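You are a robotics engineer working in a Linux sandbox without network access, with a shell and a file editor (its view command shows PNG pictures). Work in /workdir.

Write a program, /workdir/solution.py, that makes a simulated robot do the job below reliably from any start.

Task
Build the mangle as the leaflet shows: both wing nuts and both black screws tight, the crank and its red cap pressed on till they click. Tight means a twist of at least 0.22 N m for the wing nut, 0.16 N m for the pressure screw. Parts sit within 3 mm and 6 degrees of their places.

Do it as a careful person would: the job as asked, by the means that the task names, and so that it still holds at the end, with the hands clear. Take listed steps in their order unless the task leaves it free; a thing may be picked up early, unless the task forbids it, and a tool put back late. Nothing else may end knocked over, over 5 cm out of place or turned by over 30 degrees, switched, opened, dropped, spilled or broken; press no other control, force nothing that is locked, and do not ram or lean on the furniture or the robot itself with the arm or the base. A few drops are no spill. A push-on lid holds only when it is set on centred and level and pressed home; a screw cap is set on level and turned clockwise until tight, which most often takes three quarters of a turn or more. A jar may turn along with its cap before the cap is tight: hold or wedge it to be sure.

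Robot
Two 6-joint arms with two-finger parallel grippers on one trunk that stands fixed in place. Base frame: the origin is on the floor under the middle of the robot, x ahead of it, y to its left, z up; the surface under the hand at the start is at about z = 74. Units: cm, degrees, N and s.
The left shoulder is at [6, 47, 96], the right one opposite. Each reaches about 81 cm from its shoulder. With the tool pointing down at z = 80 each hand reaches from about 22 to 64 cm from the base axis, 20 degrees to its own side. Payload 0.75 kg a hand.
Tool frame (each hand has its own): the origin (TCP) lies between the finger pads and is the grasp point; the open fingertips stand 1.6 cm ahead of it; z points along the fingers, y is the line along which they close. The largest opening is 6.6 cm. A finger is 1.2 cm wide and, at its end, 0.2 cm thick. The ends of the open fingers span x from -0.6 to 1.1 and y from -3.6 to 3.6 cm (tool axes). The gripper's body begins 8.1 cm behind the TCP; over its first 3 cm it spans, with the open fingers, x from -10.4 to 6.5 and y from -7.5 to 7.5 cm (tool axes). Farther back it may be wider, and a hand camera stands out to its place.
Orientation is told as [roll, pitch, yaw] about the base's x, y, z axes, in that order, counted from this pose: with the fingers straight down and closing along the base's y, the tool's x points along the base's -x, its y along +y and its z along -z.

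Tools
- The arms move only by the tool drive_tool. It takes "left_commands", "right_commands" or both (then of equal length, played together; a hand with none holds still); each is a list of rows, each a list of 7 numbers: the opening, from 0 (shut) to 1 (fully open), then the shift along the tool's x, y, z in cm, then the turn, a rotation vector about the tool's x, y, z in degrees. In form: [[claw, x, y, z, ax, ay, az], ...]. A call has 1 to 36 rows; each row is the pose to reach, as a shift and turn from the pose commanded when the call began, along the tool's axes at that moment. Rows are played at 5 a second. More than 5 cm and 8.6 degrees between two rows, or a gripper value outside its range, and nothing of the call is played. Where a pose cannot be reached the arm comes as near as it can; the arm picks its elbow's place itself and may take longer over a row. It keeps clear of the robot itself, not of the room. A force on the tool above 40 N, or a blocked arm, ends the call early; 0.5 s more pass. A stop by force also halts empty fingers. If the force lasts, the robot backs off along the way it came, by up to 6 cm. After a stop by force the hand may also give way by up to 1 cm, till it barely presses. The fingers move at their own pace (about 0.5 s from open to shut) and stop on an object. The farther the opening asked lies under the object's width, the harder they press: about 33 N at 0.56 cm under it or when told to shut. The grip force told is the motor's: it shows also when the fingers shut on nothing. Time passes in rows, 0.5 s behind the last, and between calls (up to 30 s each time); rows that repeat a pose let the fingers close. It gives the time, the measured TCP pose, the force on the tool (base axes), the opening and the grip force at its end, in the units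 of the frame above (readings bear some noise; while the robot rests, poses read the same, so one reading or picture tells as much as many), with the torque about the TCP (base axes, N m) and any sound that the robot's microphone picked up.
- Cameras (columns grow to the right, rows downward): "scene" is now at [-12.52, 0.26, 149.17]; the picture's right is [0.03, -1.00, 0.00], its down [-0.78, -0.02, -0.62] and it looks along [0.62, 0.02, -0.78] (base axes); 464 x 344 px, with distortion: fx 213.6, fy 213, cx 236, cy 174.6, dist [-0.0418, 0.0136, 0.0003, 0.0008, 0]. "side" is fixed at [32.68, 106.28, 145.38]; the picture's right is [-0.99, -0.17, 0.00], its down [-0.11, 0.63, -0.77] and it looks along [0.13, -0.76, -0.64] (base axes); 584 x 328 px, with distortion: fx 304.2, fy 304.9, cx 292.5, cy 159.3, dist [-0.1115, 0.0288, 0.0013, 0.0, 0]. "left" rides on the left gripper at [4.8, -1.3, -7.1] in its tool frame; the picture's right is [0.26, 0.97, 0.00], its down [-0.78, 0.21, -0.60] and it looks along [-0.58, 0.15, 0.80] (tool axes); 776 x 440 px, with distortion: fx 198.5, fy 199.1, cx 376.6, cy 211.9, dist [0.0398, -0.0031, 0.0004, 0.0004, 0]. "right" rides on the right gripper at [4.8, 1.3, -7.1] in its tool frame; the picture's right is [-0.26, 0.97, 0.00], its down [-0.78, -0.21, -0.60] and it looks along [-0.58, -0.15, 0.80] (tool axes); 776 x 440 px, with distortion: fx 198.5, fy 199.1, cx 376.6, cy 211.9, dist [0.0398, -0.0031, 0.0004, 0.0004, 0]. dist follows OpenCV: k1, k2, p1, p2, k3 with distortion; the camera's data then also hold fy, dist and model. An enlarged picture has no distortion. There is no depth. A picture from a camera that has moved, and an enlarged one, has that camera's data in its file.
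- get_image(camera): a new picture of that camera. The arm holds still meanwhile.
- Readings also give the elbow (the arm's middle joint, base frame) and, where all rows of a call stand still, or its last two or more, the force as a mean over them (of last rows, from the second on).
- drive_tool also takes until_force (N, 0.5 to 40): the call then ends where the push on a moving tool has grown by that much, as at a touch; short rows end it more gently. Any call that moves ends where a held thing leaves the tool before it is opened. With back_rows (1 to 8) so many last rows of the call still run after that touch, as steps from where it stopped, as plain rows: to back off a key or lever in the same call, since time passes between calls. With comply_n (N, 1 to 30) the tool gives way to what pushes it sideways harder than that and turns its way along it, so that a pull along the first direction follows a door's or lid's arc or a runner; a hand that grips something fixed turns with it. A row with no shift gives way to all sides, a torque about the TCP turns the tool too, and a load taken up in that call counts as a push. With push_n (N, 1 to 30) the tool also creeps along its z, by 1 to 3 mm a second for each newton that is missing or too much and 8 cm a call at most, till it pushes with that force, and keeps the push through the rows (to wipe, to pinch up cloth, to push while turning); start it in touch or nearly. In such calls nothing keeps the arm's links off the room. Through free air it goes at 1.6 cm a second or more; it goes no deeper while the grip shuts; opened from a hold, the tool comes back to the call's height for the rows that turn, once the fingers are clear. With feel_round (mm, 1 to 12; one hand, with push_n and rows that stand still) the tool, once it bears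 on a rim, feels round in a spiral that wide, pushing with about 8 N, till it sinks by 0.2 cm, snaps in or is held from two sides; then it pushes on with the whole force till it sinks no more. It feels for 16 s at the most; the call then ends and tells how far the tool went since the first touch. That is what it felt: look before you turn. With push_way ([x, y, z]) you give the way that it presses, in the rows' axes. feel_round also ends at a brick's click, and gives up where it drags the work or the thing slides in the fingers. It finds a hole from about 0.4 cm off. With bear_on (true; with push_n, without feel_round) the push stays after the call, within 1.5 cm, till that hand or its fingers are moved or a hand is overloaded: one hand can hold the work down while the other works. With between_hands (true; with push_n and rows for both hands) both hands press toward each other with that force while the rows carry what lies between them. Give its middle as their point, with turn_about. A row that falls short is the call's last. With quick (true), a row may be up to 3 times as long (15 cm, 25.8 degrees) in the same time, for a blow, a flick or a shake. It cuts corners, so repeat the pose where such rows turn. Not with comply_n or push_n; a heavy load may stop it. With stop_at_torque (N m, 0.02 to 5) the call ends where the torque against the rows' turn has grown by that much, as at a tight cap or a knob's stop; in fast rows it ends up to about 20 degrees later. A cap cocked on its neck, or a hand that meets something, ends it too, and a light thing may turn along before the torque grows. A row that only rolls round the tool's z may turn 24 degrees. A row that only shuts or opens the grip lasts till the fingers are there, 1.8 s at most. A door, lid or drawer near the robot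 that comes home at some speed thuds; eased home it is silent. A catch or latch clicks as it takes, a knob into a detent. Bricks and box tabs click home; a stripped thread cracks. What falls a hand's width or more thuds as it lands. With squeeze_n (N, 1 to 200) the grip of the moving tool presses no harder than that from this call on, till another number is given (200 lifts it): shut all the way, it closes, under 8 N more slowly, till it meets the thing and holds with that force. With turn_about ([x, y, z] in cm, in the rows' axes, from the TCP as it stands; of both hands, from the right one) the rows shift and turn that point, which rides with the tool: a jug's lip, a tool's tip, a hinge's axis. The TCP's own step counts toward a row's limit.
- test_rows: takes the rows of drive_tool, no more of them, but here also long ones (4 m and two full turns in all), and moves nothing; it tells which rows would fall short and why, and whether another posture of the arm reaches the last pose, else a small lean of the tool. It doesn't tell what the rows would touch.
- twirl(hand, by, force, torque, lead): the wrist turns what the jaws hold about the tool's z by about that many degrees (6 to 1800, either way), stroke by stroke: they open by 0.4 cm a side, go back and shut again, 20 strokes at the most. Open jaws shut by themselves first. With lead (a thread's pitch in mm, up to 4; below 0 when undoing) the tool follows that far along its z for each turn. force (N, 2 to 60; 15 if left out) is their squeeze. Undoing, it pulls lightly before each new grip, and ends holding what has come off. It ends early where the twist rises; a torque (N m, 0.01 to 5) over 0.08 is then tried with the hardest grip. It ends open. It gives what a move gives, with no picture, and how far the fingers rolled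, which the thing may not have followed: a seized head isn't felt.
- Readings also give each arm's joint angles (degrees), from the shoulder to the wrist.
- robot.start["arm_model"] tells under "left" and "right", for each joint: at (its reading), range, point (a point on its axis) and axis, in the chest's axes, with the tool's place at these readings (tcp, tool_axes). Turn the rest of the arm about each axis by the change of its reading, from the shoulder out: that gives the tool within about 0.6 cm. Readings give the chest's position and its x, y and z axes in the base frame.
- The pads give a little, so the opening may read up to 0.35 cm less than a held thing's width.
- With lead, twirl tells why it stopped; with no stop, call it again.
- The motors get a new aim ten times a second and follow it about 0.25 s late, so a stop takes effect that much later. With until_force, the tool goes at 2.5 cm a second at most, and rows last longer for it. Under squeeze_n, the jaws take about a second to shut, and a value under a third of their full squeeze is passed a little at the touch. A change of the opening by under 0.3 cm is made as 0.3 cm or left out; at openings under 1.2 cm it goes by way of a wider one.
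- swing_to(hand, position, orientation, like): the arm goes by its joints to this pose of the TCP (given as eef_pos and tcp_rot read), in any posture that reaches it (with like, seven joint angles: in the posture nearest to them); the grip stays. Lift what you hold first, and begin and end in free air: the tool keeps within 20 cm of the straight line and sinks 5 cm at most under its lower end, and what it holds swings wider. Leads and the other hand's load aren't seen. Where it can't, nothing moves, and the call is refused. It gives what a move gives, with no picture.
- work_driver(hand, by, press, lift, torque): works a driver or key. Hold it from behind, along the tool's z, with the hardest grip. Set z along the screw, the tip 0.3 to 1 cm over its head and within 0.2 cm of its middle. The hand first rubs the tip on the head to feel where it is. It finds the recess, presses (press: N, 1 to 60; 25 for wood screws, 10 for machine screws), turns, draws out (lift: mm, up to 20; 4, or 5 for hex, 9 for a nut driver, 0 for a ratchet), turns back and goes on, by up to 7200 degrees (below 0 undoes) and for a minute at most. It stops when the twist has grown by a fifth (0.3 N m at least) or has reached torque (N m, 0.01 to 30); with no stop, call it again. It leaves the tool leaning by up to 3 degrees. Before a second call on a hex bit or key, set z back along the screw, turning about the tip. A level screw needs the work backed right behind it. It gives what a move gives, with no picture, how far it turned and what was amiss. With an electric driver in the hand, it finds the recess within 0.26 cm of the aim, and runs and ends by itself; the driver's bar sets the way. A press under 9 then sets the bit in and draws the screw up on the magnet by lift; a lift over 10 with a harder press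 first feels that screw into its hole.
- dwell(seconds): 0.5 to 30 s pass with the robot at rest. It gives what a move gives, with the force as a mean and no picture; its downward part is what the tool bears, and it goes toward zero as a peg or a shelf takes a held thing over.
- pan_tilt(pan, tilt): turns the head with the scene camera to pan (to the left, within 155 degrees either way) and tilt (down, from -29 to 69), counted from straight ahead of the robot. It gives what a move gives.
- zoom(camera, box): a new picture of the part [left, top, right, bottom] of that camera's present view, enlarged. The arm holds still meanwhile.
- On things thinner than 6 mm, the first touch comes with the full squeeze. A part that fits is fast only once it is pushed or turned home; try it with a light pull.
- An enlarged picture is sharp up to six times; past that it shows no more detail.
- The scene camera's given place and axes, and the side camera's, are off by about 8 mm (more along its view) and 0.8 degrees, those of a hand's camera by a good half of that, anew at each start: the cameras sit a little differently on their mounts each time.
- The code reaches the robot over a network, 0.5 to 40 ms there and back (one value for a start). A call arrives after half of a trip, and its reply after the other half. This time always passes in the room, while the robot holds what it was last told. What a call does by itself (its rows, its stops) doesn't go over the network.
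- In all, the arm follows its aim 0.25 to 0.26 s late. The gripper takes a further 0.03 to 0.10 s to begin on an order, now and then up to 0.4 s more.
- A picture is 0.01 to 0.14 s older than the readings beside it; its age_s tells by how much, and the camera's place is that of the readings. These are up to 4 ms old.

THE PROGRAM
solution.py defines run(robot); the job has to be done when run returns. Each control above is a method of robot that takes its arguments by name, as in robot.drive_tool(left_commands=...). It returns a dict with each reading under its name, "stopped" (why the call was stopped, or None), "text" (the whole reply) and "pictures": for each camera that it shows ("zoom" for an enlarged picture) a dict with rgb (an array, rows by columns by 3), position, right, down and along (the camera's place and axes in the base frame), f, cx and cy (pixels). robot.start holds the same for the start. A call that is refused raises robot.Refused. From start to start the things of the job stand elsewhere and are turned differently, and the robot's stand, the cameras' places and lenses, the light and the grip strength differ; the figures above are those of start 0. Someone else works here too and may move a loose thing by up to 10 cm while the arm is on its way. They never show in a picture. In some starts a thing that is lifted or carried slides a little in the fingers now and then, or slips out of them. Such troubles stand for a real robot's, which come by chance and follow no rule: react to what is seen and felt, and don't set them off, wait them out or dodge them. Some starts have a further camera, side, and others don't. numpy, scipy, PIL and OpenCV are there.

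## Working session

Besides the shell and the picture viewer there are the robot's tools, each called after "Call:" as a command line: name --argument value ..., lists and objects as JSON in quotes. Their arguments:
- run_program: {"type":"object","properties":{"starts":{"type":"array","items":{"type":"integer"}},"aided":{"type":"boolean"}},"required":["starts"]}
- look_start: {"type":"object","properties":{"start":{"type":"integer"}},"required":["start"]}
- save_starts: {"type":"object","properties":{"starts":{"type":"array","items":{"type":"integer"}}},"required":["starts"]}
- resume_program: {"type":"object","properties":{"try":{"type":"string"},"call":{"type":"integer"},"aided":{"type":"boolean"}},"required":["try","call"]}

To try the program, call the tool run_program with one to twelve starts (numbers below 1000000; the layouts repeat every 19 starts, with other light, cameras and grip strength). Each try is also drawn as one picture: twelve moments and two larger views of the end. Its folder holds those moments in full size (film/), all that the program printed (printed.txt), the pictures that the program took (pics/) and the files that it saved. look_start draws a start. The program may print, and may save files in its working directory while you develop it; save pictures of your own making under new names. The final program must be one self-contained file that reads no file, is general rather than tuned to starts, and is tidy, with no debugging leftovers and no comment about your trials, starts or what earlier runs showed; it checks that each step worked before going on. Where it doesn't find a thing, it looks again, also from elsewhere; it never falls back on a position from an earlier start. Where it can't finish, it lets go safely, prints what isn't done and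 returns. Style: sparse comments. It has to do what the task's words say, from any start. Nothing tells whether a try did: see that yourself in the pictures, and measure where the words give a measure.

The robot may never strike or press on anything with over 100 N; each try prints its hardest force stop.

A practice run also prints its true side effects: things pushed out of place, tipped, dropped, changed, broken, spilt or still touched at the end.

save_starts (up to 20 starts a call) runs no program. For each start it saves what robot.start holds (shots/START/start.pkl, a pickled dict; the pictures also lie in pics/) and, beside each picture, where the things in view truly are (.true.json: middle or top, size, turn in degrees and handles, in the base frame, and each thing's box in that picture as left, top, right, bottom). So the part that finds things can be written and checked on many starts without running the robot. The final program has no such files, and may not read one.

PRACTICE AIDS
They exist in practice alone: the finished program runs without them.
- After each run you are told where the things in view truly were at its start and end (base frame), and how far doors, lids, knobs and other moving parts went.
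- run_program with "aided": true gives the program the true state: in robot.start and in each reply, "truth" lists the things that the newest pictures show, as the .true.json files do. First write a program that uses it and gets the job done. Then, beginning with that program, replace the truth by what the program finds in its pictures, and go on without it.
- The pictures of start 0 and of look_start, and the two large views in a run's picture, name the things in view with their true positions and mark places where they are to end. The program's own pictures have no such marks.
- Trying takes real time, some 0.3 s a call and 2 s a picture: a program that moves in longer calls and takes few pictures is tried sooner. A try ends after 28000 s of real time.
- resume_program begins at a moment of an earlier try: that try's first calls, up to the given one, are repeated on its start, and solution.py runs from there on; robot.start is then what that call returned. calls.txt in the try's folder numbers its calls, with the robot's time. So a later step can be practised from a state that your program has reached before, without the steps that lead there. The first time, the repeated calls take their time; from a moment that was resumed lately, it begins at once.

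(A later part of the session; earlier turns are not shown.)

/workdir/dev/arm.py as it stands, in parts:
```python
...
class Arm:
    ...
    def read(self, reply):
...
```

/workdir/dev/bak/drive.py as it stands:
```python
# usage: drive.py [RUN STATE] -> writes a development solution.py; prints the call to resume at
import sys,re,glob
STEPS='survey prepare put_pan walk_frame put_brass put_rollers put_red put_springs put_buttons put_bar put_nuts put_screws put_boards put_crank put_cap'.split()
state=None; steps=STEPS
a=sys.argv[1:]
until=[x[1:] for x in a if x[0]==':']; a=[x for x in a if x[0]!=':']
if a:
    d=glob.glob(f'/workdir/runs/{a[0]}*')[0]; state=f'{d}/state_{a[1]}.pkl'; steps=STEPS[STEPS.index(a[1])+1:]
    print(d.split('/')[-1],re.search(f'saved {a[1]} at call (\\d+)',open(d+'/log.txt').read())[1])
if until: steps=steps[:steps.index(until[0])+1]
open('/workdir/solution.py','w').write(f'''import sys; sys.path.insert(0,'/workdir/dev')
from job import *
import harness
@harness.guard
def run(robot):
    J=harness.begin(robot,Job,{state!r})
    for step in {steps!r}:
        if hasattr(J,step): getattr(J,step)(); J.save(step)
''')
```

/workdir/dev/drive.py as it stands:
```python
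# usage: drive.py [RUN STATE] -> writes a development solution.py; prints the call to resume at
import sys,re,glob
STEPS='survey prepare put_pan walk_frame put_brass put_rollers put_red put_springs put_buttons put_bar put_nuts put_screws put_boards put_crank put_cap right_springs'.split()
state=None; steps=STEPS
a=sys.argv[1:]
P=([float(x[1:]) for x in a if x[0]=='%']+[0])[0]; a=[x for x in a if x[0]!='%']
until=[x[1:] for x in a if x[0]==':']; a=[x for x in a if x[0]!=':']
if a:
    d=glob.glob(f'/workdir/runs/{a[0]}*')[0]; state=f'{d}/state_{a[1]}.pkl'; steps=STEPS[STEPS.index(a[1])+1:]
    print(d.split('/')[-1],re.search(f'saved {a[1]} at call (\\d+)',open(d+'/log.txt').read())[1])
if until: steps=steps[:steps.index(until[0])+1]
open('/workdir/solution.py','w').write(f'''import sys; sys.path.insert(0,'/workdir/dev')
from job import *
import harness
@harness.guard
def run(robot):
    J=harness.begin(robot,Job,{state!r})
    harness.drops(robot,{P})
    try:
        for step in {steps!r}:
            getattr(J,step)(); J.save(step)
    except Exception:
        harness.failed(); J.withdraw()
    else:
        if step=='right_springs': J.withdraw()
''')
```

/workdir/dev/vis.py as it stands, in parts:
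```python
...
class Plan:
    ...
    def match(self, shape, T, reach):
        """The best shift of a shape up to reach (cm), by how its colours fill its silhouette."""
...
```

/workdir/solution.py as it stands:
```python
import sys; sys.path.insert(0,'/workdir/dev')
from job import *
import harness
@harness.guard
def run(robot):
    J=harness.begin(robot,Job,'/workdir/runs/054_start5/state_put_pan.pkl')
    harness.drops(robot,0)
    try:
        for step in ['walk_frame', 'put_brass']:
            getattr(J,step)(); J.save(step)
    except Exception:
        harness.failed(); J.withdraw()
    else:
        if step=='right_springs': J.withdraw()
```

```bash
cd /workdir/dev; cat arm.py; cat geo.py | head -170
```

```text
from world import *

# ---------------------------------------------------------------- an arm

OPEN = 6.6
STIFFNESS = np.array([1.3, 8.0, 3.3, 1.1, 1.15, 0.3])  # N m for each degree


def upright(x, y, z, yaw=0.0, lean=0.0):
    """A tool pose with the fingers down, leaning back over the camera's side."""
    return pose((x, y, z), rot((0, 0, yaw)) @ rot((0, -lean, 0)) @ DOWN)


def raised(T, height, up=EZ):
    return pose(height * up) @ T


class Arm:
    """Moves one arm to true poses: it allows for the errors of its joints and for their sag and friction."""
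    sigmas = np.array([0.4, 0.4, 0.5, 1.5, 2.0, 1.7, 0.8, 0.8, 0.8, 0.3, 0.3, 0.3])

    def __init__(self, robot, side, world):
        self.robot, self.side, self.world = robot, side, world
        self.chain = Chain(robot.start, side)
        self.errors, self.doubt = np.zeros(12), np.diag(self.sigmas ** 2)
        self.fix = np.eye(4)
        self.bias, self.drift, self.stiction = np.zeros(6), np.zeros(6), np.ones(6)
        self.clicks, self.burden = 0, 0.0
        self.read(robot.start)
        self.command, self.adrift = self.chain.forward(self.q), True
        self.claw, self.trail = 1.0, self.command
        self.lens = View(robot.start['pictures'][side])
        self.told_mount = inv(read_pose(robot.start, side)) @ self.lens.told
        self.mount, self.tint = self.told_mount, None

    def read(self, reply):
        self.reply = reply
        self.q = np.array(reply[self.side + '_joint angles'])[[0, 1, 3, 4, 5, 6]]
        exact = self.chain.inverse(read_pose(reply, self.side), self.q)
        if exact is not None and np.abs(exact - self.q).max() < 8:
            self.q = exact
        self.opening = reply[self.side + '_opening']
        self.clicks += any(word in str(reply.get('heard')) for word in ('snap', 'click'))
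        self.force = np.array(reply[self.side + '_ft_force'])
        self.moment = np.array(reply[self.side + '_moment'])
        return reply

    # kinematics

    def footing(self):
        return pose(self.chain.base) @ twist(self.errors[6:]) @ pose(-self.chain.base)

    def forward(self, q):
        return self.footing() @ self.chain.forward(q + self.errors[:6])

    def rates(self, q):
        q = q + self.errors[:6]
        T = self.chain.forward(q)
        return np.c_[carry(pose(R=T[:3, :3].T)) @ self.chain.jacobian(q), carry(inv(T) @ pose(self.chain.base))]

    @property
    def T(self):
        return self.fix @ self.forward(self.q)

    def solve(self, T, near=None, slack=0.6, fixed=False):
        T = inv(self.fix @ self.footing() if fixed else self.footing()) @ T
        q = self.chain.inverse(T, None if near is None else near + self.errors[:6], slack)
        return None if q is None else q - self.errors[:6]

    def reaches(self, T):
        return self.solve(T, self.q, 0.3, True) is not None

    def spare(self, T):
        """How much farther the wrist could reach."""
        return self.chain.upper + self.chain.fore - np.linalg.norm(apply(T, (0, 0, -self.chain.hand)) - self.chain.base)

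    # clearance

    def load(self):
        return [(t.kind, inv(self.T) @ t.T) for t in self.world.things if t.carried_by(self)]

    def room(self, T, cloud, opening, load=()):
        """The clearance of the gripper's body, of the fingers and of the load at a tool pose."""
        near = cloud[((cloud - apply(T, (0, 0, -4))) ** 2).sum(1) < 24 ** 2]
        local = apply(inv(T), np.vstack([near, T[:3, 3] + 40]))
        corners = apply(T, np.vstack([BODY.vertices, (0, 0, TIP)]))
        body = min(BODY.distance(local).min(), corners[:-1, 2].min() - TABLE, (corners - DECK[2])[:, ::2].max(1).min())
        beside = np.c_[local[:, 0], np.abs(local[:, 1]) - opening / 2, local[:, 2]]
        beside = beside[(np.abs(beside - (0, 1, -3.5)) < (7, 6, 9.5)).all(1)]
        tips = FINGERS[0].distance(beside).min() if len(beside) else 4.0
        ends = np.vstack([FINGERS[0].solids[0] + (0, opening / 2, 0), FINGERS[1].solids[0] - (0, opening / 2, 0)])
        tips = min(tips, apply(T, ends)[:, 2].min() - TABLE + 0.4)
        held = 9.0
        for kind, seat in load:
            p = apply(inv(seat), local)
            held = min(held, apply(T @ seat, kind.cloud)[:, 2].min() - TABLE,
                       *(np.maximum(low - p, p - high).max(1).min() for low, high in kind.boxes))
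        return np.array([body, tips, held])

    def between(self, a, b, step=4.0, swing=7.0):
        n = max(1, math.ceil(np.abs(b - a).max() / swing))
        while True:
            qs = [a + (b - a) * i / n for i in range(n + 1)]
            poses = [self.chain.forward(q) for q in qs]
            worst = max(max(d / step, w / swing) for d, w in map(gap, poses, poses[1:]))
            if worst <= 1:
                return qs[1:]
            n = math.ceil(n * worst)

    def hoisted(self, q, height, draw=0.0):
        """Joint angles with the wrist raised to a height and drawn in as far as that needs."""
        T = self.chain.forward(q)
        w = apply(T, (0, 0, -self.chain.hand)) - self.chain.base
        z = max(w[2], height - self.chain.base[2])
        r = math.hypot(*w[:2])
        scale = max(min(r - draw, math.sqrt(max(59.5 ** 2 - z * z, 400))), min(r, 20)) / r
        return self.chain.inverse(pose(w * (scale, scale, 0) + (0, 0, z) - w) @ T, q)

    def reared(self, q, height):
        """Joint angles with the tool straight above where it was, and leaning toward the shoulder as far as that needs."""
        T = self.chain.forward(q)
        T = raised(T, max(height - apply(T, (0, 0, -self.chain.hand))[2], 0))
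        axis = unit(np.cross(T[:3, 3] - self.chain.base, EZ))
        poses = (pose(T[:3, 3], rot(lean * axis) @ T[:3, :3]) for lean in range(0, 40, 3))
        return next((self.chain.inverse(P, q) for P in poses if self.spare(P) > 1.0), None)

    def route(self, goal, opening):
        cloud, load = self.world.cloud(arm=self), self.load()

        def room(q):
            return self.room(self.forward(q), cloud, opening, load)

        ends = [(self.forward(q)[:3, 3], room(q)) for q in (self.q, goal)]

        def free(q, growth):
            p = self.forward(q)[:3, 3]
            need = np.min([np.minimum(r - 0.2 + growth * np.linalg.norm(p - at), 0.8 + 8 * growth) for at, r in ends], axis=0)
            return (room(q) >= need).all()

        lifts = (self.hoisted, self.reared, lambda q, z: self.hoisted(q, z, 6))
        tries = [[]] + [[lift(self.q, z), lift(goal, z)] for lift in lifts for z in range(102, 140, 4)]
        plain = sum(all(q is not None for q in stops) for stops in tries)
        rng = np.random.default_rng(0)
        for _ in range(60):
            tries.append([self.hoisted(q + rng.normal(0, [6, 0, 0, 0, 8, 10]), rng.uniform(104, 135), rng.uniform(0, 18))
                          for q in (self.q, goal)])
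        tries = [stops for stops in tries if all(q is not None for q in stops)]
        for growth, count in ((0.15, plain), (0.06, plain), (0.1, None), (0.02, None)):
            for stops in tries[:count]:
                path = [q for a, b in zip([self.q] + stops, stops + [goal]) if np.abs(a - b).max() > 0.05
                        for q in self.between(a, b)] or [goal]
                halves = [(a + b) / 2 for a, b in zip([self.q] + path, path)]
                if all(free(q, growth) for q in path[:-1] + halves):
                    return path
        raise Barred(f'no free way for the {self.side} arm')

    # motion

    def band(self, q):
        """The middle and the half width of the range in which a joint may rest off its command."""
        points, axes, T = self.chain.frames(q)
        weight = 2.5 * (points[2] - points[1]) + 1.5 * (points[3] - points[2]) + 10 * T[:3, 2]
        g = np.cross(weight, -EZ) @ axes[1] / 30
        hand = np.cross(T[:3, 2], -EZ) @ axes.T
        middle = np.array([0, 0.08 + 0.3 * g, 0.7, 0.4 * hand[3], 0.4 * hand[4], -0.05])
        half = np.array([0.22, 0.33 + 0.125 * abs(g), 0.63, 0.2, 0.25, 0.42])
        sag = self.burden * np.cross(axes, T[:3, 3] - points)[:, 2] / 100 / STIFFNESS
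        return middle + self.bias + self.drift - sag, half * self.stiction

    def send(self, poses, claws=None, **options):
        """Plays commanded poses; after a stop, the command is taken to be where the arm has got to."""
        claws = [self.claw] * len(poses) if claws is None else claws
        rows, last = [], self.command
        for T, claw in zip(poses, claws):
            d, w = gap(last, T)
            rolls = d < 1e-3 and angle(last[:3, 2], T[:3, 2]) < 0.01
            n = max(1, math.ceil(max(d / 4.9, w / (23.5 if rolls else 8.5))))
            rows += [(claw, blend(last, T, (i + 1) / n)) for i in range(n)]
            last = T
        for i in range(0, len(rows), 36):
            part, back = rows[i:i + 36], inv(self.command)
            steps = [[float(v) for v in (claw, *untwist(back @ T))] for claw, T in part]
            reply = self.read(self.robot.drive_tool(**{self.side + '_commands': steps}, **options))
            self.claw, self.trail = part[-1][0], self.T
            if reply['stopped']:
                line = [blend(a, b, s) for a, b in zip([self.command] + [T for _, T in part], [T for _, T in part])
                        for s in np.linspace(0, 1, 9)]
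                here = self.chain.forward(self.q - self.band(self.q)[0])
                self.command, self.adrift = min(line, key=lambda T: np.dot(gap(T, here), (1, 0.1))), True
                if 'now the measured one' in reply['stopped']:
                    self.command = read_pose(reply, self.side)
                if 'left the tool' in reply['stopped']:
                    self.trail = part[max(np.argmin([gap(T, here)[0] for _, T in part]) - 3, 0)][1]
                    raise Lost
                if 'passed its limit' in reply['stopped'] or 'blocked' in reply['stopped']:
                    raise Bump
                return reply
            self.command = part[-1][1]
            if 'out of reach' in reply['text']:
                self.command, self.adrift = self.chain.forward(self.q - self.band(self.q)[0]), True
                self.resync()
                raise Bump
        return reply

    def follow(self, path, learn=True, **options):
        """Takes the joints along a path, each led by as much as it lags."""
        aim = self.chain.inverse(self.command, self.q)
        lag = self.q - aim if aim is not None else self.band(self.q)[0]
        length = gap(self.chain.forward(self.q), self.chain.forward(path[-1]))[0] + 0.1 * np.abs(path[-1] - self.q).max()
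        self.drift *= math.exp(-length / 4)
        poses, way, last = [], np.zeros(6), self.q
        for q in path:
            middle, half = self.band(q)
            moves = np.abs(q - last) > 0.04
            way = np.where(moves, np.sign(q - last), way)
            lag = np.where(way != 0, middle - way * half, np.clip(lag, middle - 1.3 * half, middle + 1.3 * half))
            last = np.where(moves, q, last)
            poses.append(self.chain.forward(q - lag))
        reply = self.send(poses, **options)
        if learn and not reply['stopped']:
            miss = np.clip(np.where(way != 0, self.q - path[-1], 0), -0.8, 0.8)
            self.drift += 0.8 * miss
            if length > 3:
                self.bias += 0.1 * miss
                self.stiction = np.clip(self.stiction - 0.06 * way * miss / half * self.stiction, 0.4, 2.0)
        return reply

    def resync(self):
        """Tells the robot the command afresh."""
        q = self.chain.inverse(self.command, self.q)
        if q is not None:
            self.swing(q)

    def swing(self, q):
        T = self.chain.forward(q)
        angles = Rotation.from_matrix(T[:3, :3] @ DOWN).as_euler('xyz', degrees=True)
        try:
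            self.read(self.robot.swing_to(hand=self.side, position=T[:3, 3].tolist(), orientation=angles.tolist(),
                                          like=np.insert(q, 2, 0).tolist()))
            self.command, self.adrift = T, False
        except self.robot.Refused:
            pass

    def travel(self, T, opening=None, slack=0.6):
        """Goes to a pose by a free way."""
        goal = self.solve(T, slack=slack)
        if goal is None:
            raise Barred(f'out of the {self.side} arm\'s reach')
        path = self.route(goal, max(self.opening, opening or 0))
        self.fix = np.eye(4)
        if opening is not None:
            self.claw = opening / OPEN
        before = path[-2] if len(path) > 1 else self.q
        if self.follow(path[:-1] + [0.3 * before + 0.7 * goal, goal])['stopped']:
            raise Bump
        if self.adrift:
            self.resync()

    def line(self, T, step=2.0, learn=True, **options):
        """Goes straight to a pose."""
        start = self.T
        d, w = gap(start, T)
        n = max(1, math.ceil(max(d / step, w / 6)))
        return self.trace([blend(start, T, (i + 1) / n) for i in range(n)], learn, **options)

    def trace(self, poses, learn=True, **options):
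        path = [self.q]
        for T in poses:
            path.append(self.solve(T, path[-1], 0.15, True))
            if path[-1] is None:
                raise Barred(f'out of the {self.side} arm\'s reach')
        return self.follow(path[1:], learn, **options)

    def relax(self, share=1.0, **options):
        """Brings the command toward where the arm is, so that it neither presses nor creeps on."""
        self.send([blend(self.command, self.chain.forward(self.q - self.band(self.q)[0]), share)], **options)

    def push(self, T, way, force):
        """Leads the joints past a pose, at which the tool is held up, by as much as gives a force."""
        q = self.solve(T, self.q, 0.0, True)
        if q is None:
            raise Barred(f'out of the {self.side} arm\'s reach')
        J, (middle, half) = self.chain.jacobian(q), self.band(q)
        lead = np.degrees(force * way @ J[:3]) / 100 / STIFFNESS
        lead += half * np.tanh(2 * np.linalg.solve(J, np.r_[way, 0, 0, 0])) * min(force / 4, 1)
        most = 6.8 / np.linalg.norm(J[:3, 0])
        lead[0] = np.clip(lead[0], -most, most)
        goal = self.chain.forward(q - middle + lead)
        return self.send([blend(self.command, goal, s) for s in (0.35, 0.7, 1, 1, 1)])

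    def miss(self, T, points, up=EZ):
        """How far points of the tool are off a pose; the way along which it is to go counts less."""
        off = apply(T, points) - apply(self.T, points)
        return np.linalg.norm(off - 0.55 * np.outer(off @ up, up), axis=-1).max()

    def settle(self, T, tolerance=0.07, points=((0, 0, TIP),), tries=5, up=EZ):
        """Creeps to a pose until the given points of the tool are within a tolerance."""
        self.misses = []  #DBG
        for n in range(tries):
            self.misses.append(round(float(self.miss(T, points, up)), 2))  #DBG
            if self.miss(T, points, up) < tolerance * (1 + 0.25 * n) and gap(self.T, T)[1] < 1.0:
                return
            self.line(T)
        self.misses.append(round(float(self.miss(T, points, up)), 2))  #DBG

    def rub(self, T, a, b, turns=3):
        """Rubs round a pose in a widening spiral with the half axes a and b."""
        s = np.arange(1, 8 * turns + 1) / 8
        steps = (0.25 + 0.75 * s / turns)[:, None] * (np.outer(np.cos(2 * np.pi * s), a) + np.outer(np.sin(2 * np.pi * s), b))
        return self.trace([P for P in (pose(step) @ T for step in (*steps, -0.3 * a, 0 * a)) if self.reaches(P)], False)

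    def roll(self, degrees, **options):
        """Turns the last joint alone, clockwise as seen from behind the hand."""
        return self.send([self.command @ turn(0, 0, degrees * s) for s in (0.5, 1)], **options)

    def grip(self, opening, squeeze=None):
        self.claw = min(opening / OPEN, 1.0)
        return self.send([self.command], **({} if squeeze is None else {'squeeze_n': squeeze}))

    # the hand's camera

    def look(self, point=None, half=0.0):
        """A picture from the hand, enlarged round a point if that gains anything."""
        window = None
        if point is not None:
            p = apply(inv(self.T @ self.mount), point)
            ball = p + half * np.array([unit(np.cross(p, (math.cos(a), math.sin(a), 0))) for a in np.arange(8) * np.pi / 4])
            uv, size = self.lens.project(ball), np.array([self.lens.w, self.lens.h])
            zoom = min(5.0, *size / np.ptp(uv, axis=0))
            if zoom > 1.3 and p[2] > 1:
                low = np.clip((uv.min(0) + uv.max(0) - size / zoom) / 2, 0, size - size / zoom)
                window = [int(v) for v in (*low, *(low + size / zoom))]
        if window is None:
            picture = self.robot.get_image(camera=self.side)['pictures'][self.side]
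        else:
            picture = self.robot.zoom(camera=self.side, box=window)['pictures']['zoom']
        view = View(picture, self.tint)
        q = self.chain.inverse(view.told @ inv(self.told_mount), self.q)
        self.creep = None if q is None else q - self.q  #DBG
        if q is not None and 0.03 < np.abs(q - self.q).max() < 3:
            self.q = q
        return Sight(view, self, self.q, self.mount, fingers(inv(self.mount), self.opening))
import math
import time
from contextlib import suppress
from dataclasses import dataclass, replace
from itertools import islice, product, takewhile

import cv2
import numpy as np
from scipy import ndimage, optimize
from scipy.spatial import ConvexHull, cKDTree
from scipy.spatial.transform import Rotation

# ---------------------------------------------------------------- geometry

DOWN = np.diag([-1.0, 1.0, -1.0])
EX, EY, EZ = np.eye(3)


def unit(v):
    v = np.asarray(v, float)
    return v / np.linalg.norm(v)


def wrap(deg, period=360.0):
    return (deg + period / 2) % period - period / 2


def rot(v):
    """Rotation matrix of a rotation vector in degrees."""
    return cv2.Rodrigues(np.radians(np.asarray(v, float)))[0]


def rotvec(R):
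    return np.degrees(Rotation.from_matrix(R[:3, :3]).as_rotvec())


def pose(p=(0, 0, 0), R=None):
    T = np.eye(4)
    T[:3, 3] = p
    if R is not None:
        T[:3, :3] = R
    return T


def shift(x, y, z):
    return pose((x, y, z))


def turn(x, y, z):
    return pose(R=rot((x, y, z)))


def flat(x, y, z, yaw):
    return pose((x, y, z), rot((0, 0, yaw)))


def inv(T):
    return pose(-T[:3, :3].T @ T[:3, 3], T[:3, :3].T)


def apply(T, p):
    return np.asarray(p, float) @ T[:3, :3].T + T[:3, 3]


def yaw_of(T):
    return math.degrees(math.atan2(T[1, 0], T[0, 0]))


def angle(a, b):
    return math.degrees(math.acos(np.clip(np.dot(unit(a), unit(b)), -1, 1)))


def gap(A, B):
    return np.linalg.norm(A[:3, 3] - B[:3, 3]), np.linalg.norm(rotvec(A[:3, :3].T @ B[:3, :3]))


def blend(A, B, s):
    R = A[:3, :3] @ rot(s * rotvec(A[:3, :3].T @ B[:3, :3]))
    return pose(A[:3, 3] + s * (B[:3, 3] - A[:3, 3]), R)


def swivel(a, b):
    """The shortest rotation that takes direction a to direction b."""
    axis = np.cross(unit(a), unit(b))
    n = np.linalg.norm(axis)
    return np.eye(3) if n < 1e-9 else rot(axis / n * angle(a, b))


def read_pose(reply, side):
    R = Rotation.from_euler('xyz', reply[side + '_tcp_rot'], degrees=True).as_matrix()
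    return pose(reply[side + '_eef_pos'], R @ DOWN)


class Chain:
    """Kinematics of one arm, from the arm model in the start readings."""

    def __init__(self, start, side):
        model = start['arm_model'][side]
        used = [0, 1, 3, 4, 5, 6]
        at = np.array(model['at'], float)[used]
        self.limits = np.array(model['range'], float)[used]
        points = np.array(model['point'], float)[used] + start['chest position']
        self.sign = float(np.sign(model['axis'][0][2]))
        self.base = points[1]
        out = rot((0, 0, self.sign * at[0])) @ EX
        upper = points[2] - points[1]
        self.upper = np.linalg.norm(upper)
        self.crook = math.degrees(math.atan2(upper @ out, upper[2])) - at[1]
        self.fore = np.linalg.norm(points[4] - points[2])
        self.hand = np.linalg.norm(np.array(model['tcp']) + start['chest position'] - points[4])
        self.mount = np.array([[0.0, 0, 1], [0, 1, 0], [-1, 0, 0]])
        self.signs = np.array([self.sign, 1, 1, self.sign, 1, self.sign])

    def frames(self, q):
        """Joint points, joint axes and the tool pose."""
        q = np.asarray(q, float) * self.signs
        R0 = rot((0, 0, q[0]))
        R1 = R0 @ rot((0, q[1] + self.crook, 0))
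        elbow = self.base + R1[:, 2] * self.upper
        R2 = R0 @ rot((0, q[1] + q[2] - 90, 0))
        wrist = elbow + R2[:, 0] * self.fore
        R3 = R2 @ rot((q[3], 0, 0))
        R4 = R3 @ rot((0, q[4], 0))
        R5 = R4 @ rot((q[5], 0, 0))
        points = np.array([self.base, self.base, elbow, wrist, wrist, wrist])
        axes = np.array([EZ, R0[:, 1], R0[:, 1], R2[:, 0], R3[:, 1], R4[:, 0]]) * self.signs[:, None]
        return points, axes, pose(wrist + R5[:, 0] * self.hand, R5 @ self.mount)

    def forward(self, q):
        return self.frames(q)[2]

    def jacobian(self, q):
        """Shift (cm) and turn (degrees) of the tool for each degree of each joint."""
        points, axes, T = self.frames(q)
        return np.vstack([np.radians(np.cross(axes, T[:3, 3] - points)).T, axes.T])

    def inverse(self, T, near=None, slack=0.0):
        """Joint angles for a tool pose, or None where it is out of reach."""
        w = T[:3, 3] - T[:3, 2] * self.hand - self.base
        d = np.linalg.norm(w)
        if d > self.upper + self.fore - slack or d < 8:
            return None
        azimuth = math.degrees(math.atan2(w[1], w[0]))
        bend = math.degrees(math.acos((d * d - self.upper ** 2 - self.fore ** 2) / (2 * self.upper * self.fore)))
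        lift = math.degrees(math.acos((d * d + self.upper ** 2 - self.fore ** 2) / (2 * d * self.upper)))
        q1 = math.degrees(math.atan2(math.hypot(w[0], w[1]), w[2])) - lift - self.crook
        q2 = bend + self.crook
        M = (rot((0, 0, azimuth)) @ rot((0, q1 + q2 - 90, 0))).T @ T[:3, :3] @ self.mount.T
        best = None
        for s in (1, -1):
            q4 = s * math.degrees(math.acos(np.clip(M[0, 0], -1, 1)))
            q3 = math.degrees(math.atan2(s * M[1, 0], -s * M[2, 0]))
            q5 = math.degrees(math.atan2(s * M[0, 1], s * M[0, 2]))
            q = np.array([azimuth, q1, q2, q3, q4, q5]) * self.signs
            if near is not None:
                q[3:] = near[3:] + wrap(q[3:] - near[3:])
                if best is None or np.abs(q - near).sum() < np.abs(best - near).sum():
                    best = q
            elif s == 1:
                best = q
        if (best < self.limits[:, 0] + 2 * slack).any() or (best > self.limits[:, 1] - 2 * slack).any():
            return None
        return best
```

```bash
cd /workdir/dev; cat > build.py <<'E'
# joins the modules into one self-contained file
import re,sys
out=[]
for m in 'geo vis shapes world arm hands walk job'.split():
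    lines=[l for l in open(m+'.py').read().split('\n') if not l.rstrip().endswith('#DBG') and not re.match(r'from (geo|vis|shapes|world|arm|hands|walk) import \*',l)]
    out.append('\n'.join(lines).strip('\n'))
text='"""Builds the mangle: finds the parts in the pictures, and fits them in the order of the leaflet."""\n'+'\n\n\n'.join(out)+'\n'
text=text.replace('import time\n','')
text=re.sub(r'\n{4,}','\n\n\n',text)
text=re.sub(r'\n\n\n(    (def |@))',r'\n\n\1',text)
open(sys.argv[1] if len(sys.argv)>1 else '/workdir/solution.py','w').write(text)
print(len(text.split('\n')),'lines')
E
python build.py /tmp/sol.py; python -m pyflakes /tmp/sol.py 2>&1 | head; grep -n "DBG\|self.log\|harness\|optimize\|time\." /tmp/sol.py | head; python drive.py; cat an.py
```

```text
2772 lines
python3.13: No module named pyflakes
9:from scipy import ndimage, optimize
# an.py RUNPREFIX... : one line for each part, with all that is unusual
import sys,glob,re
import numpy as np
def vec(s): return np.array([float(x) for x in s.split()])
for pre in sys.argv[1:]:
  for d in sorted(glob.glob(f'/workdir/runs/{pre}*')):
    print('=====',d.split('/')[-1]); out=''
    for l in open(d+'/log.txt'):
        m=re.match(r'\[(\d+) (\d+)s\] +(.*)',l)
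        if not m:
            if 'stopped=' in l: out+=' {'+re.sub(r'drive_tool|stopped=None|heard=None| +',' ',l.strip())[:70]+'}'
            elif 'Trouble:' in l or 'Error' in l: out+='\n'+l.strip()
            continue
        n,t,x=m.groups(); tag=(re.findall(r'<\d+>',x) or [''])[0]; V=[vec(v) for v in re.findall(r'\[([-\d. e]+)\]',x)]; num=re.findall(r'(?<![\d.\[-])\d\.\d\d(?![\d\]])',re.sub(r'\[.*?\]','',x))
        w=x.split()[0]
        if w in('fetch','shift','carry'):
            x=re.sub(r' lean 0| height 0.0| bearing| lean','',x).replace(' height ',' h'); x=re.sub(r' to \[.*\] ?\S*','',x)
            out+=f'\n{n} '+x.replace('fetch ','')
        elif w=='spot':
            if 'weak' not in x and max(map(float,num))<0.5: out+=f' spot{num}{tag}'.replace("'",'')
        elif w=='take':
            if np.abs(V[0][:3]).max()>0.3: out+=f' miss{V[0][:3]}'
        elif w=='holds':
            s=[float(a) for a in num]; v=V[1] if s[1]>s[0]+0.025 else V[0]
            if max(s)<0.4 or np.abs(v[:3]).max()>0.2 or np.abs(v[3:]).max()>2.5: out+=f' holds{max(s)}{v[[0,2,4]]}{tag}'
        elif w=='locate':
            if 'failed' in x or float(num[0])<0.4 or np.abs(V[0][:3]).max()>0.25: out+=' '+re.sub(r' fix.*','',x)+(str(V[0][:3]) if V else '')+tag
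        elif w=='rubbed': out+=f' rub{V[0][2]}'
        elif w=='seated': out+=f' S{num[0]}/{num[1] if len(num)>1 else x.split()[-1]}{last if float(num[0])<0.45 or len(num)<2 or float(num[1])>0.45 else ""}'
        elif w=='inspect': last=tag
        elif w=='walk': out+=f'\n{n} '+re.sub(r' +',' ',x) if 'walk' not in out[-120:] else ' w'+re.search(r'reach (\S+)',x)[1]
        elif w=='button': out+=f' B{x.split()[1]}:{x.split()[5]}'+(f'({num[0]})' if float(num[0])<0.45 else '')
        elif w=='caged': out+=' cage'
        elif w=='turns': out+=' '+x[:11]
        elif w=='push': out+=f' p{x.split()[1]}'
        elif w=='shaft': out+=f' shaft{num[0]}{V[0][1:]}'
        elif w=='===':
            if x.split()[2] in('prepare','put_pan','walk_frame','put_red','put_buttons','put_bar','put_nuts','put_screws','put_boards','put_cap'): out+=f' ={x.split()[2]}@{x.split()[-1]}'
        elif w in('recover','search','back','note'): out+=' |'+re.sub(r' +',' ',x)[:70]
    print(re.sub(r'\[ +','[',re.sub(r' +',' ',out)).strip())
```

Call:
run_program --starts '[7,8,9,10]' --aided true

```text
start 7: the program ran to its end; ended at 1719 s after 1222 calls; force stops 0; side effects: none; picture: runs/062_start7/film.png
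truly, at the start (base frame, cm): mangle frame middle [55.6, 11.3, 83.8], turned -84.0 degrees; drip pan middle [60.5, -25.6, 75.0], turned -69.0 degrees; drive roller middle [49.0, 30.0, 76.8], turned -87.0 degrees; pressure roller middle [47.2, 37.5, 76.8], turned -87.0 degrees; top bar middle [37.2, 9.9, 75.3], turned -98.0 degrees; brass bearing middle [30.8, -8.0, 75.1], turned -77.0 degrees; sliding bearing middle [37.1, -5.9, 75.7], turned -81.0 degrees; coil spring middle [41.3, -15.5, 75.4], turned -124.0 degrees; spring button middle [35.0, -22.1, 74.7], turned -85.0 degrees; feed board middle [42.8, 45.6, 74.5], turned 2.0 degrees; brass bearing middle [32.4, -13.3, 75.1], turned -98.0 degrees; sliding bearing middle [49.2, -4.6, 75.7], turned -92.0 degrees; coil spring middle [31.1, -23.0, 75.4], turned -106.0 degrees; spring button middle [31.9, -29.7, 74.7], turned -78.0 degrees; feed board middle [54.0, 59.1, 74.5], turned -18.0 degrees; wing nut middle [41.2, -10.9, 75.0], turned -10.0 degrees
truly, at the end (base frame, cm): mangle frame middle [36.8, 13.6, 83.8], turned -104.0 degrees; drip pan middle [36.7, 13.7, 76.6], turned -104.0 degrees; drive roller middle [36.6, 12.3, 80.4], turned 166.0 degrees; pressure roller middle [36.8, 13.7, 84.3], turned 166.0 degrees; top bar middle [36.8, 13.6, 91.9], turned -105.0 degrees; brass bearing middle [39.5, 23.8, 79.7], turned 75.0 degrees; sliding bearing middle [39.4, 23.8, 85.6], turned -105.0 degrees; coil spring middle [39.3, 23.7, 87.5], turned 39.0 degrees; spring button middle [39.3, 23.7, 89.0], turned -20.0 degrees; feed board middle [42.2, 12.1, 81.7], turned 76.0 degrees; brass bearing middle [34.2, 3.5, 79.7], turned -104.0 degrees; sliding bearing middle [34.2, 3.5, 85.6], turned 75.0 degrees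; coil spring middle [34.2, 3.4, 87.5], turned 49.0 degrees; spring button middle [34.1, 3.4, 89.0], turned -14.0 degrees; feed board middle [31.2, 14.9, 81.7], turned -105.0 degrees; wing nut middle [36.4, 24.5, 92.8], turned -144.0 degrees
real 2132

start 8: the program ran to its end; ended at 499 s after 349 calls; force stops 1, the hardest at 52 N; side effects: none; picture: runs/062_start8/film.png
truly, at the start (base frame, cm): mangle frame middle [52.4, 24.7, 83.8], turned -101.0 degrees; drip pan middle [60.3, -7.2, 75.0], turned -116.0 degrees; drive roller middle [41.1, 44.8, 76.8], turned -91.0 degrees; pressure roller middle [39.8, 52.4, 76.8], turned -91.0 degrees; top bar middle [31.0, 25.1, 75.3], turned -100.0 degrees; brass bearing middle [28.9, 5.9, 75.1], turned -105.0 degrees; sliding bearing middle [35.7, 5.0, 75.7], turned -93.0 degrees; coil spring middle [36.5, -3.7, 75.4], turned -93.0 degrees; spring button middle [30.2, -6.5, 74.7], turned -72.0 degrees; feed board middle [47.6, 61.3, 74.5], turned 3.0 degrees; brass bearing middle [29.1, -0.2, 75.1], turned -96.0 degrees; sliding bearing middle [36.3, 0.8, 75.7], turned -86.0 degrees; coil spring middle [45.7, -17.0, 75.4], turned -97.0 degrees; spring button middle [29.8, -13.3, 74.7], turned -75.0 degrees; feed board middle [45.4, 69.7, 74.5], turned 1.0 degrees; wing nut middle [43.0, 7.5, 75.0], turned 13.0 degrees
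truly, at the end (base frame, cm): mangle frame middle [47.7, 28.4, 83.8], turned -142.0 degrees; drip pan middle [47.8, 28.4, 76.6], turned -142.0 degrees; drive roller middle [41.1, 44.8, 76.8], turned -91.0 degrees; pressure roller middle [39.8, 52.4, 76.8], turned -91.0 degrees; top bar middle [41.3, 81.3, 75.3], turned 15.0 degrees; brass bearing middle [28.9, 5.9, 75.1], turned -105.0 degrees; sliding bearing middle [35.7, 5.0, 75.7], turned -93.0 degrees; coil spring middle [36.5, -3.7, 75.4], turned -93.0 degrees; spring button middle [30.2, -6.5, 74.7], turned -72.0 degrees; feed board middle [47.6, 61.3, 74.5], turned 3.0 degrees; brass bearing middle [29.1, -0.2, 75.1], turned -96.0 degrees; sliding bearing middle [36.3, 0.8, 75.7], turned -86.0 degrees; coil spring middle [45.7, -17.0, 75.4], turned -97.0 degrees; spring button middle [29.8, -13.3, 74.7], turned -75.0 degrees; feed board middle [45.4, 69.7, 74.5], turned 1.0 degrees; wing nut middle [43.0, 7.5, 75.0], turned 13.0 degrees
raise Trouble('the frame could not be brought within reach')
world.Trouble: the frame could not be brought within reach

real 517

start 9: the program ran to its end; ended at 1396 s after 1022 calls; force stops 0; side effects: none; picture: runs/062_start9/film.png
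truly, at the start (base frame, cm): mangle frame middle [57.5, 31.0, 83.8], turned -84.0 degrees; drip pan middle [62.7, -3.0, 75.0], turned -89.0 degrees; drive roller middle [49.1, 50.0, 76.8], turned -85.0 degrees; pressure roller middle [46.9, 57.4, 76.8], turned -85.0 degrees; top bar middle [39.2, 30.4, 75.3], turned -80.0 degrees; brass bearing middle [29.6, 12.1, 75.1], turned -88.0 degrees; sliding bearing middle [35.6, 12.6, 75.7], turned -76.0 degrees; coil spring middle [37.6, -2.6, 75.4], turned -107.0 degrees; spring button middle [30.0, 0.7, 74.7], turned -66.0 degrees; feed board middle [47.4, 65.8, 74.5], turned -1.0 degrees; brass bearing middle [33.7, 8.0, 75.1], turned -85.0 degrees; sliding bearing middle [41.2, 5.0, 75.7], turned -97.0 degrees; coil spring middle [51.3, -2.3, 75.4], turned -110.0 degrees; spring button middle [32.5, -9.3, 74.7], turned -77.0 degrees; feed board middle [50.5, 79.3, 74.5], turned 29.0 degrees; wing nut middle [51.5, 10.0, 75.0], turned 11.0 degrees
truly, at the end (base frame, cm): mangle frame middle [44.1, 31.3, 83.8], turned -100.0 degrees; drip pan middle [44.0, 31.4, 76.6], turned -100.0 degrees; drive roller middle [43.8, 30.1, 80.4], turned 170.0 degrees; pressure roller middle [44.0, 31.3, 84.3], turned 170.0 degrees; top bar middle [44.0, 31.3, 91.9], turned -100.0 degrees; brass bearing middle [45.9, 41.7, 79.7], turned -100.0 degrees; sliding bearing middle [46.0, 41.6, 85.6], turned -100.0 degrees; coil spring middle [46.1, 41.6, 87.5], turned -58.0 degrees; spring button middle [46.1, 41.7, 89.1], turned -18.0 degrees; feed board middle [49.7, 30.3, 81.7], turned 80.0 degrees; brass bearing middle [42.1, 21.0, 79.7], turned -100.0 degrees; sliding bearing middle [42.2, 21.0, 85.6], turned -100.0 degrees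; coil spring middle [42.3, 21.0, 87.5], turned -64.0 degrees; spring button middle [42.4, 20.9, 89.1], turned -25.0 degrees; feed board middle [38.4, 32.3, 81.7], turned -100.0 degrees; wing nut middle [45.2, 20.4, 92.8], turned 43.0 degrees
real 1921

start 10: the program ran to its end; ended at 457 s after 343 calls; force stops 0; side effects: none; picture: runs/062_start10/film.png
truly, at the start (base frame, cm): mangle frame middle [52.6, 17.8, 83.8], turned -82.0 degrees; drip pan middle [57.0, -14.8, 75.0], turned -92.0 degrees; drive roller middle [42.7, 38.9, 76.8], turned -103.0 degrees; pressure roller middle [43.0, 46.6, 76.8], turned -103.0 degrees; top bar middle [36.1, 17.3, 75.3], turned -90.0 degrees; brass bearing middle [32.2, -0.3, 75.1], turned -86.0 degrees; sliding bearing middle [38.5, 2.4, 75.7], turned -84.0 degrees; coil spring middle [36.0, -12.7, 75.4], turned -91.0 degrees; spring button middle [35.7, -8.9, 74.7], turned -89.0 degrees; feed board middle [46.8, 56.6, 74.5], turned -3.0 degrees; brass bearing middle [33.0, -4.5, 75.1], turned -90.0 degrees; sliding bearing middle [40.8, -4.2, 75.7], turned -111.0 degrees; coil spring middle [39.4, -17.4, 75.4], turned -75.0 degrees; spring button middle [31.7, -19.2, 74.7], turned -122.0 degrees; feed board middle [59.7, 67.7, 74.5], turned 8.0 degrees; wing nut middle [46.9, 0.0, 75.0], turned 34.0 degrees
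truly, at the end (base frame, cm): mangle frame middle [46.7, 20.3, 83.8], turned -113.0 degrees; drip pan middle [46.7, 20.4, 76.6], turned -113.0 degrees; drive roller middle [42.7, 38.9, 76.8], turned -103.0 degrees; pressure roller middle [43.0, 46.6, 76.8], turned -103.0 degrees; top bar middle [43.0, 73.4, 75.3], turned 30.0 degrees; brass bearing middle [32.2, -0.3, 75.1], turned -86.0 degrees; sliding bearing middle [38.5, 2.4, 75.7], turned -84.0 degrees; coil spring middle [36.0, -12.7, 75.4], turned -91.0 degrees; spring button middle [35.7, -8.9, 74.7], turned -89.0 degrees; feed board middle [46.8, 56.6, 74.5], turned -3.0 degrees; brass bearing middle [33.0, -4.5, 75.1], turned -90.0 degrees; sliding bearing middle [40.8, -4.2, 75.7], turned -111.0 degrees; coil spring middle [39.4, -17.4, 75.4], turned -75.0 degrees; spring button middle [31.7, -19.2, 74.7], turned -122.0 degrees; feed board middle [59.7, 67.7, 74.5], turned 8.0 degrees; wing nut middle [46.9, 0.0, 75.0], turned 34.0 degrees
raise Trouble('the frame could not be brought within reach')
world.Trouble: the frame could not be brought within reach

real 487
```

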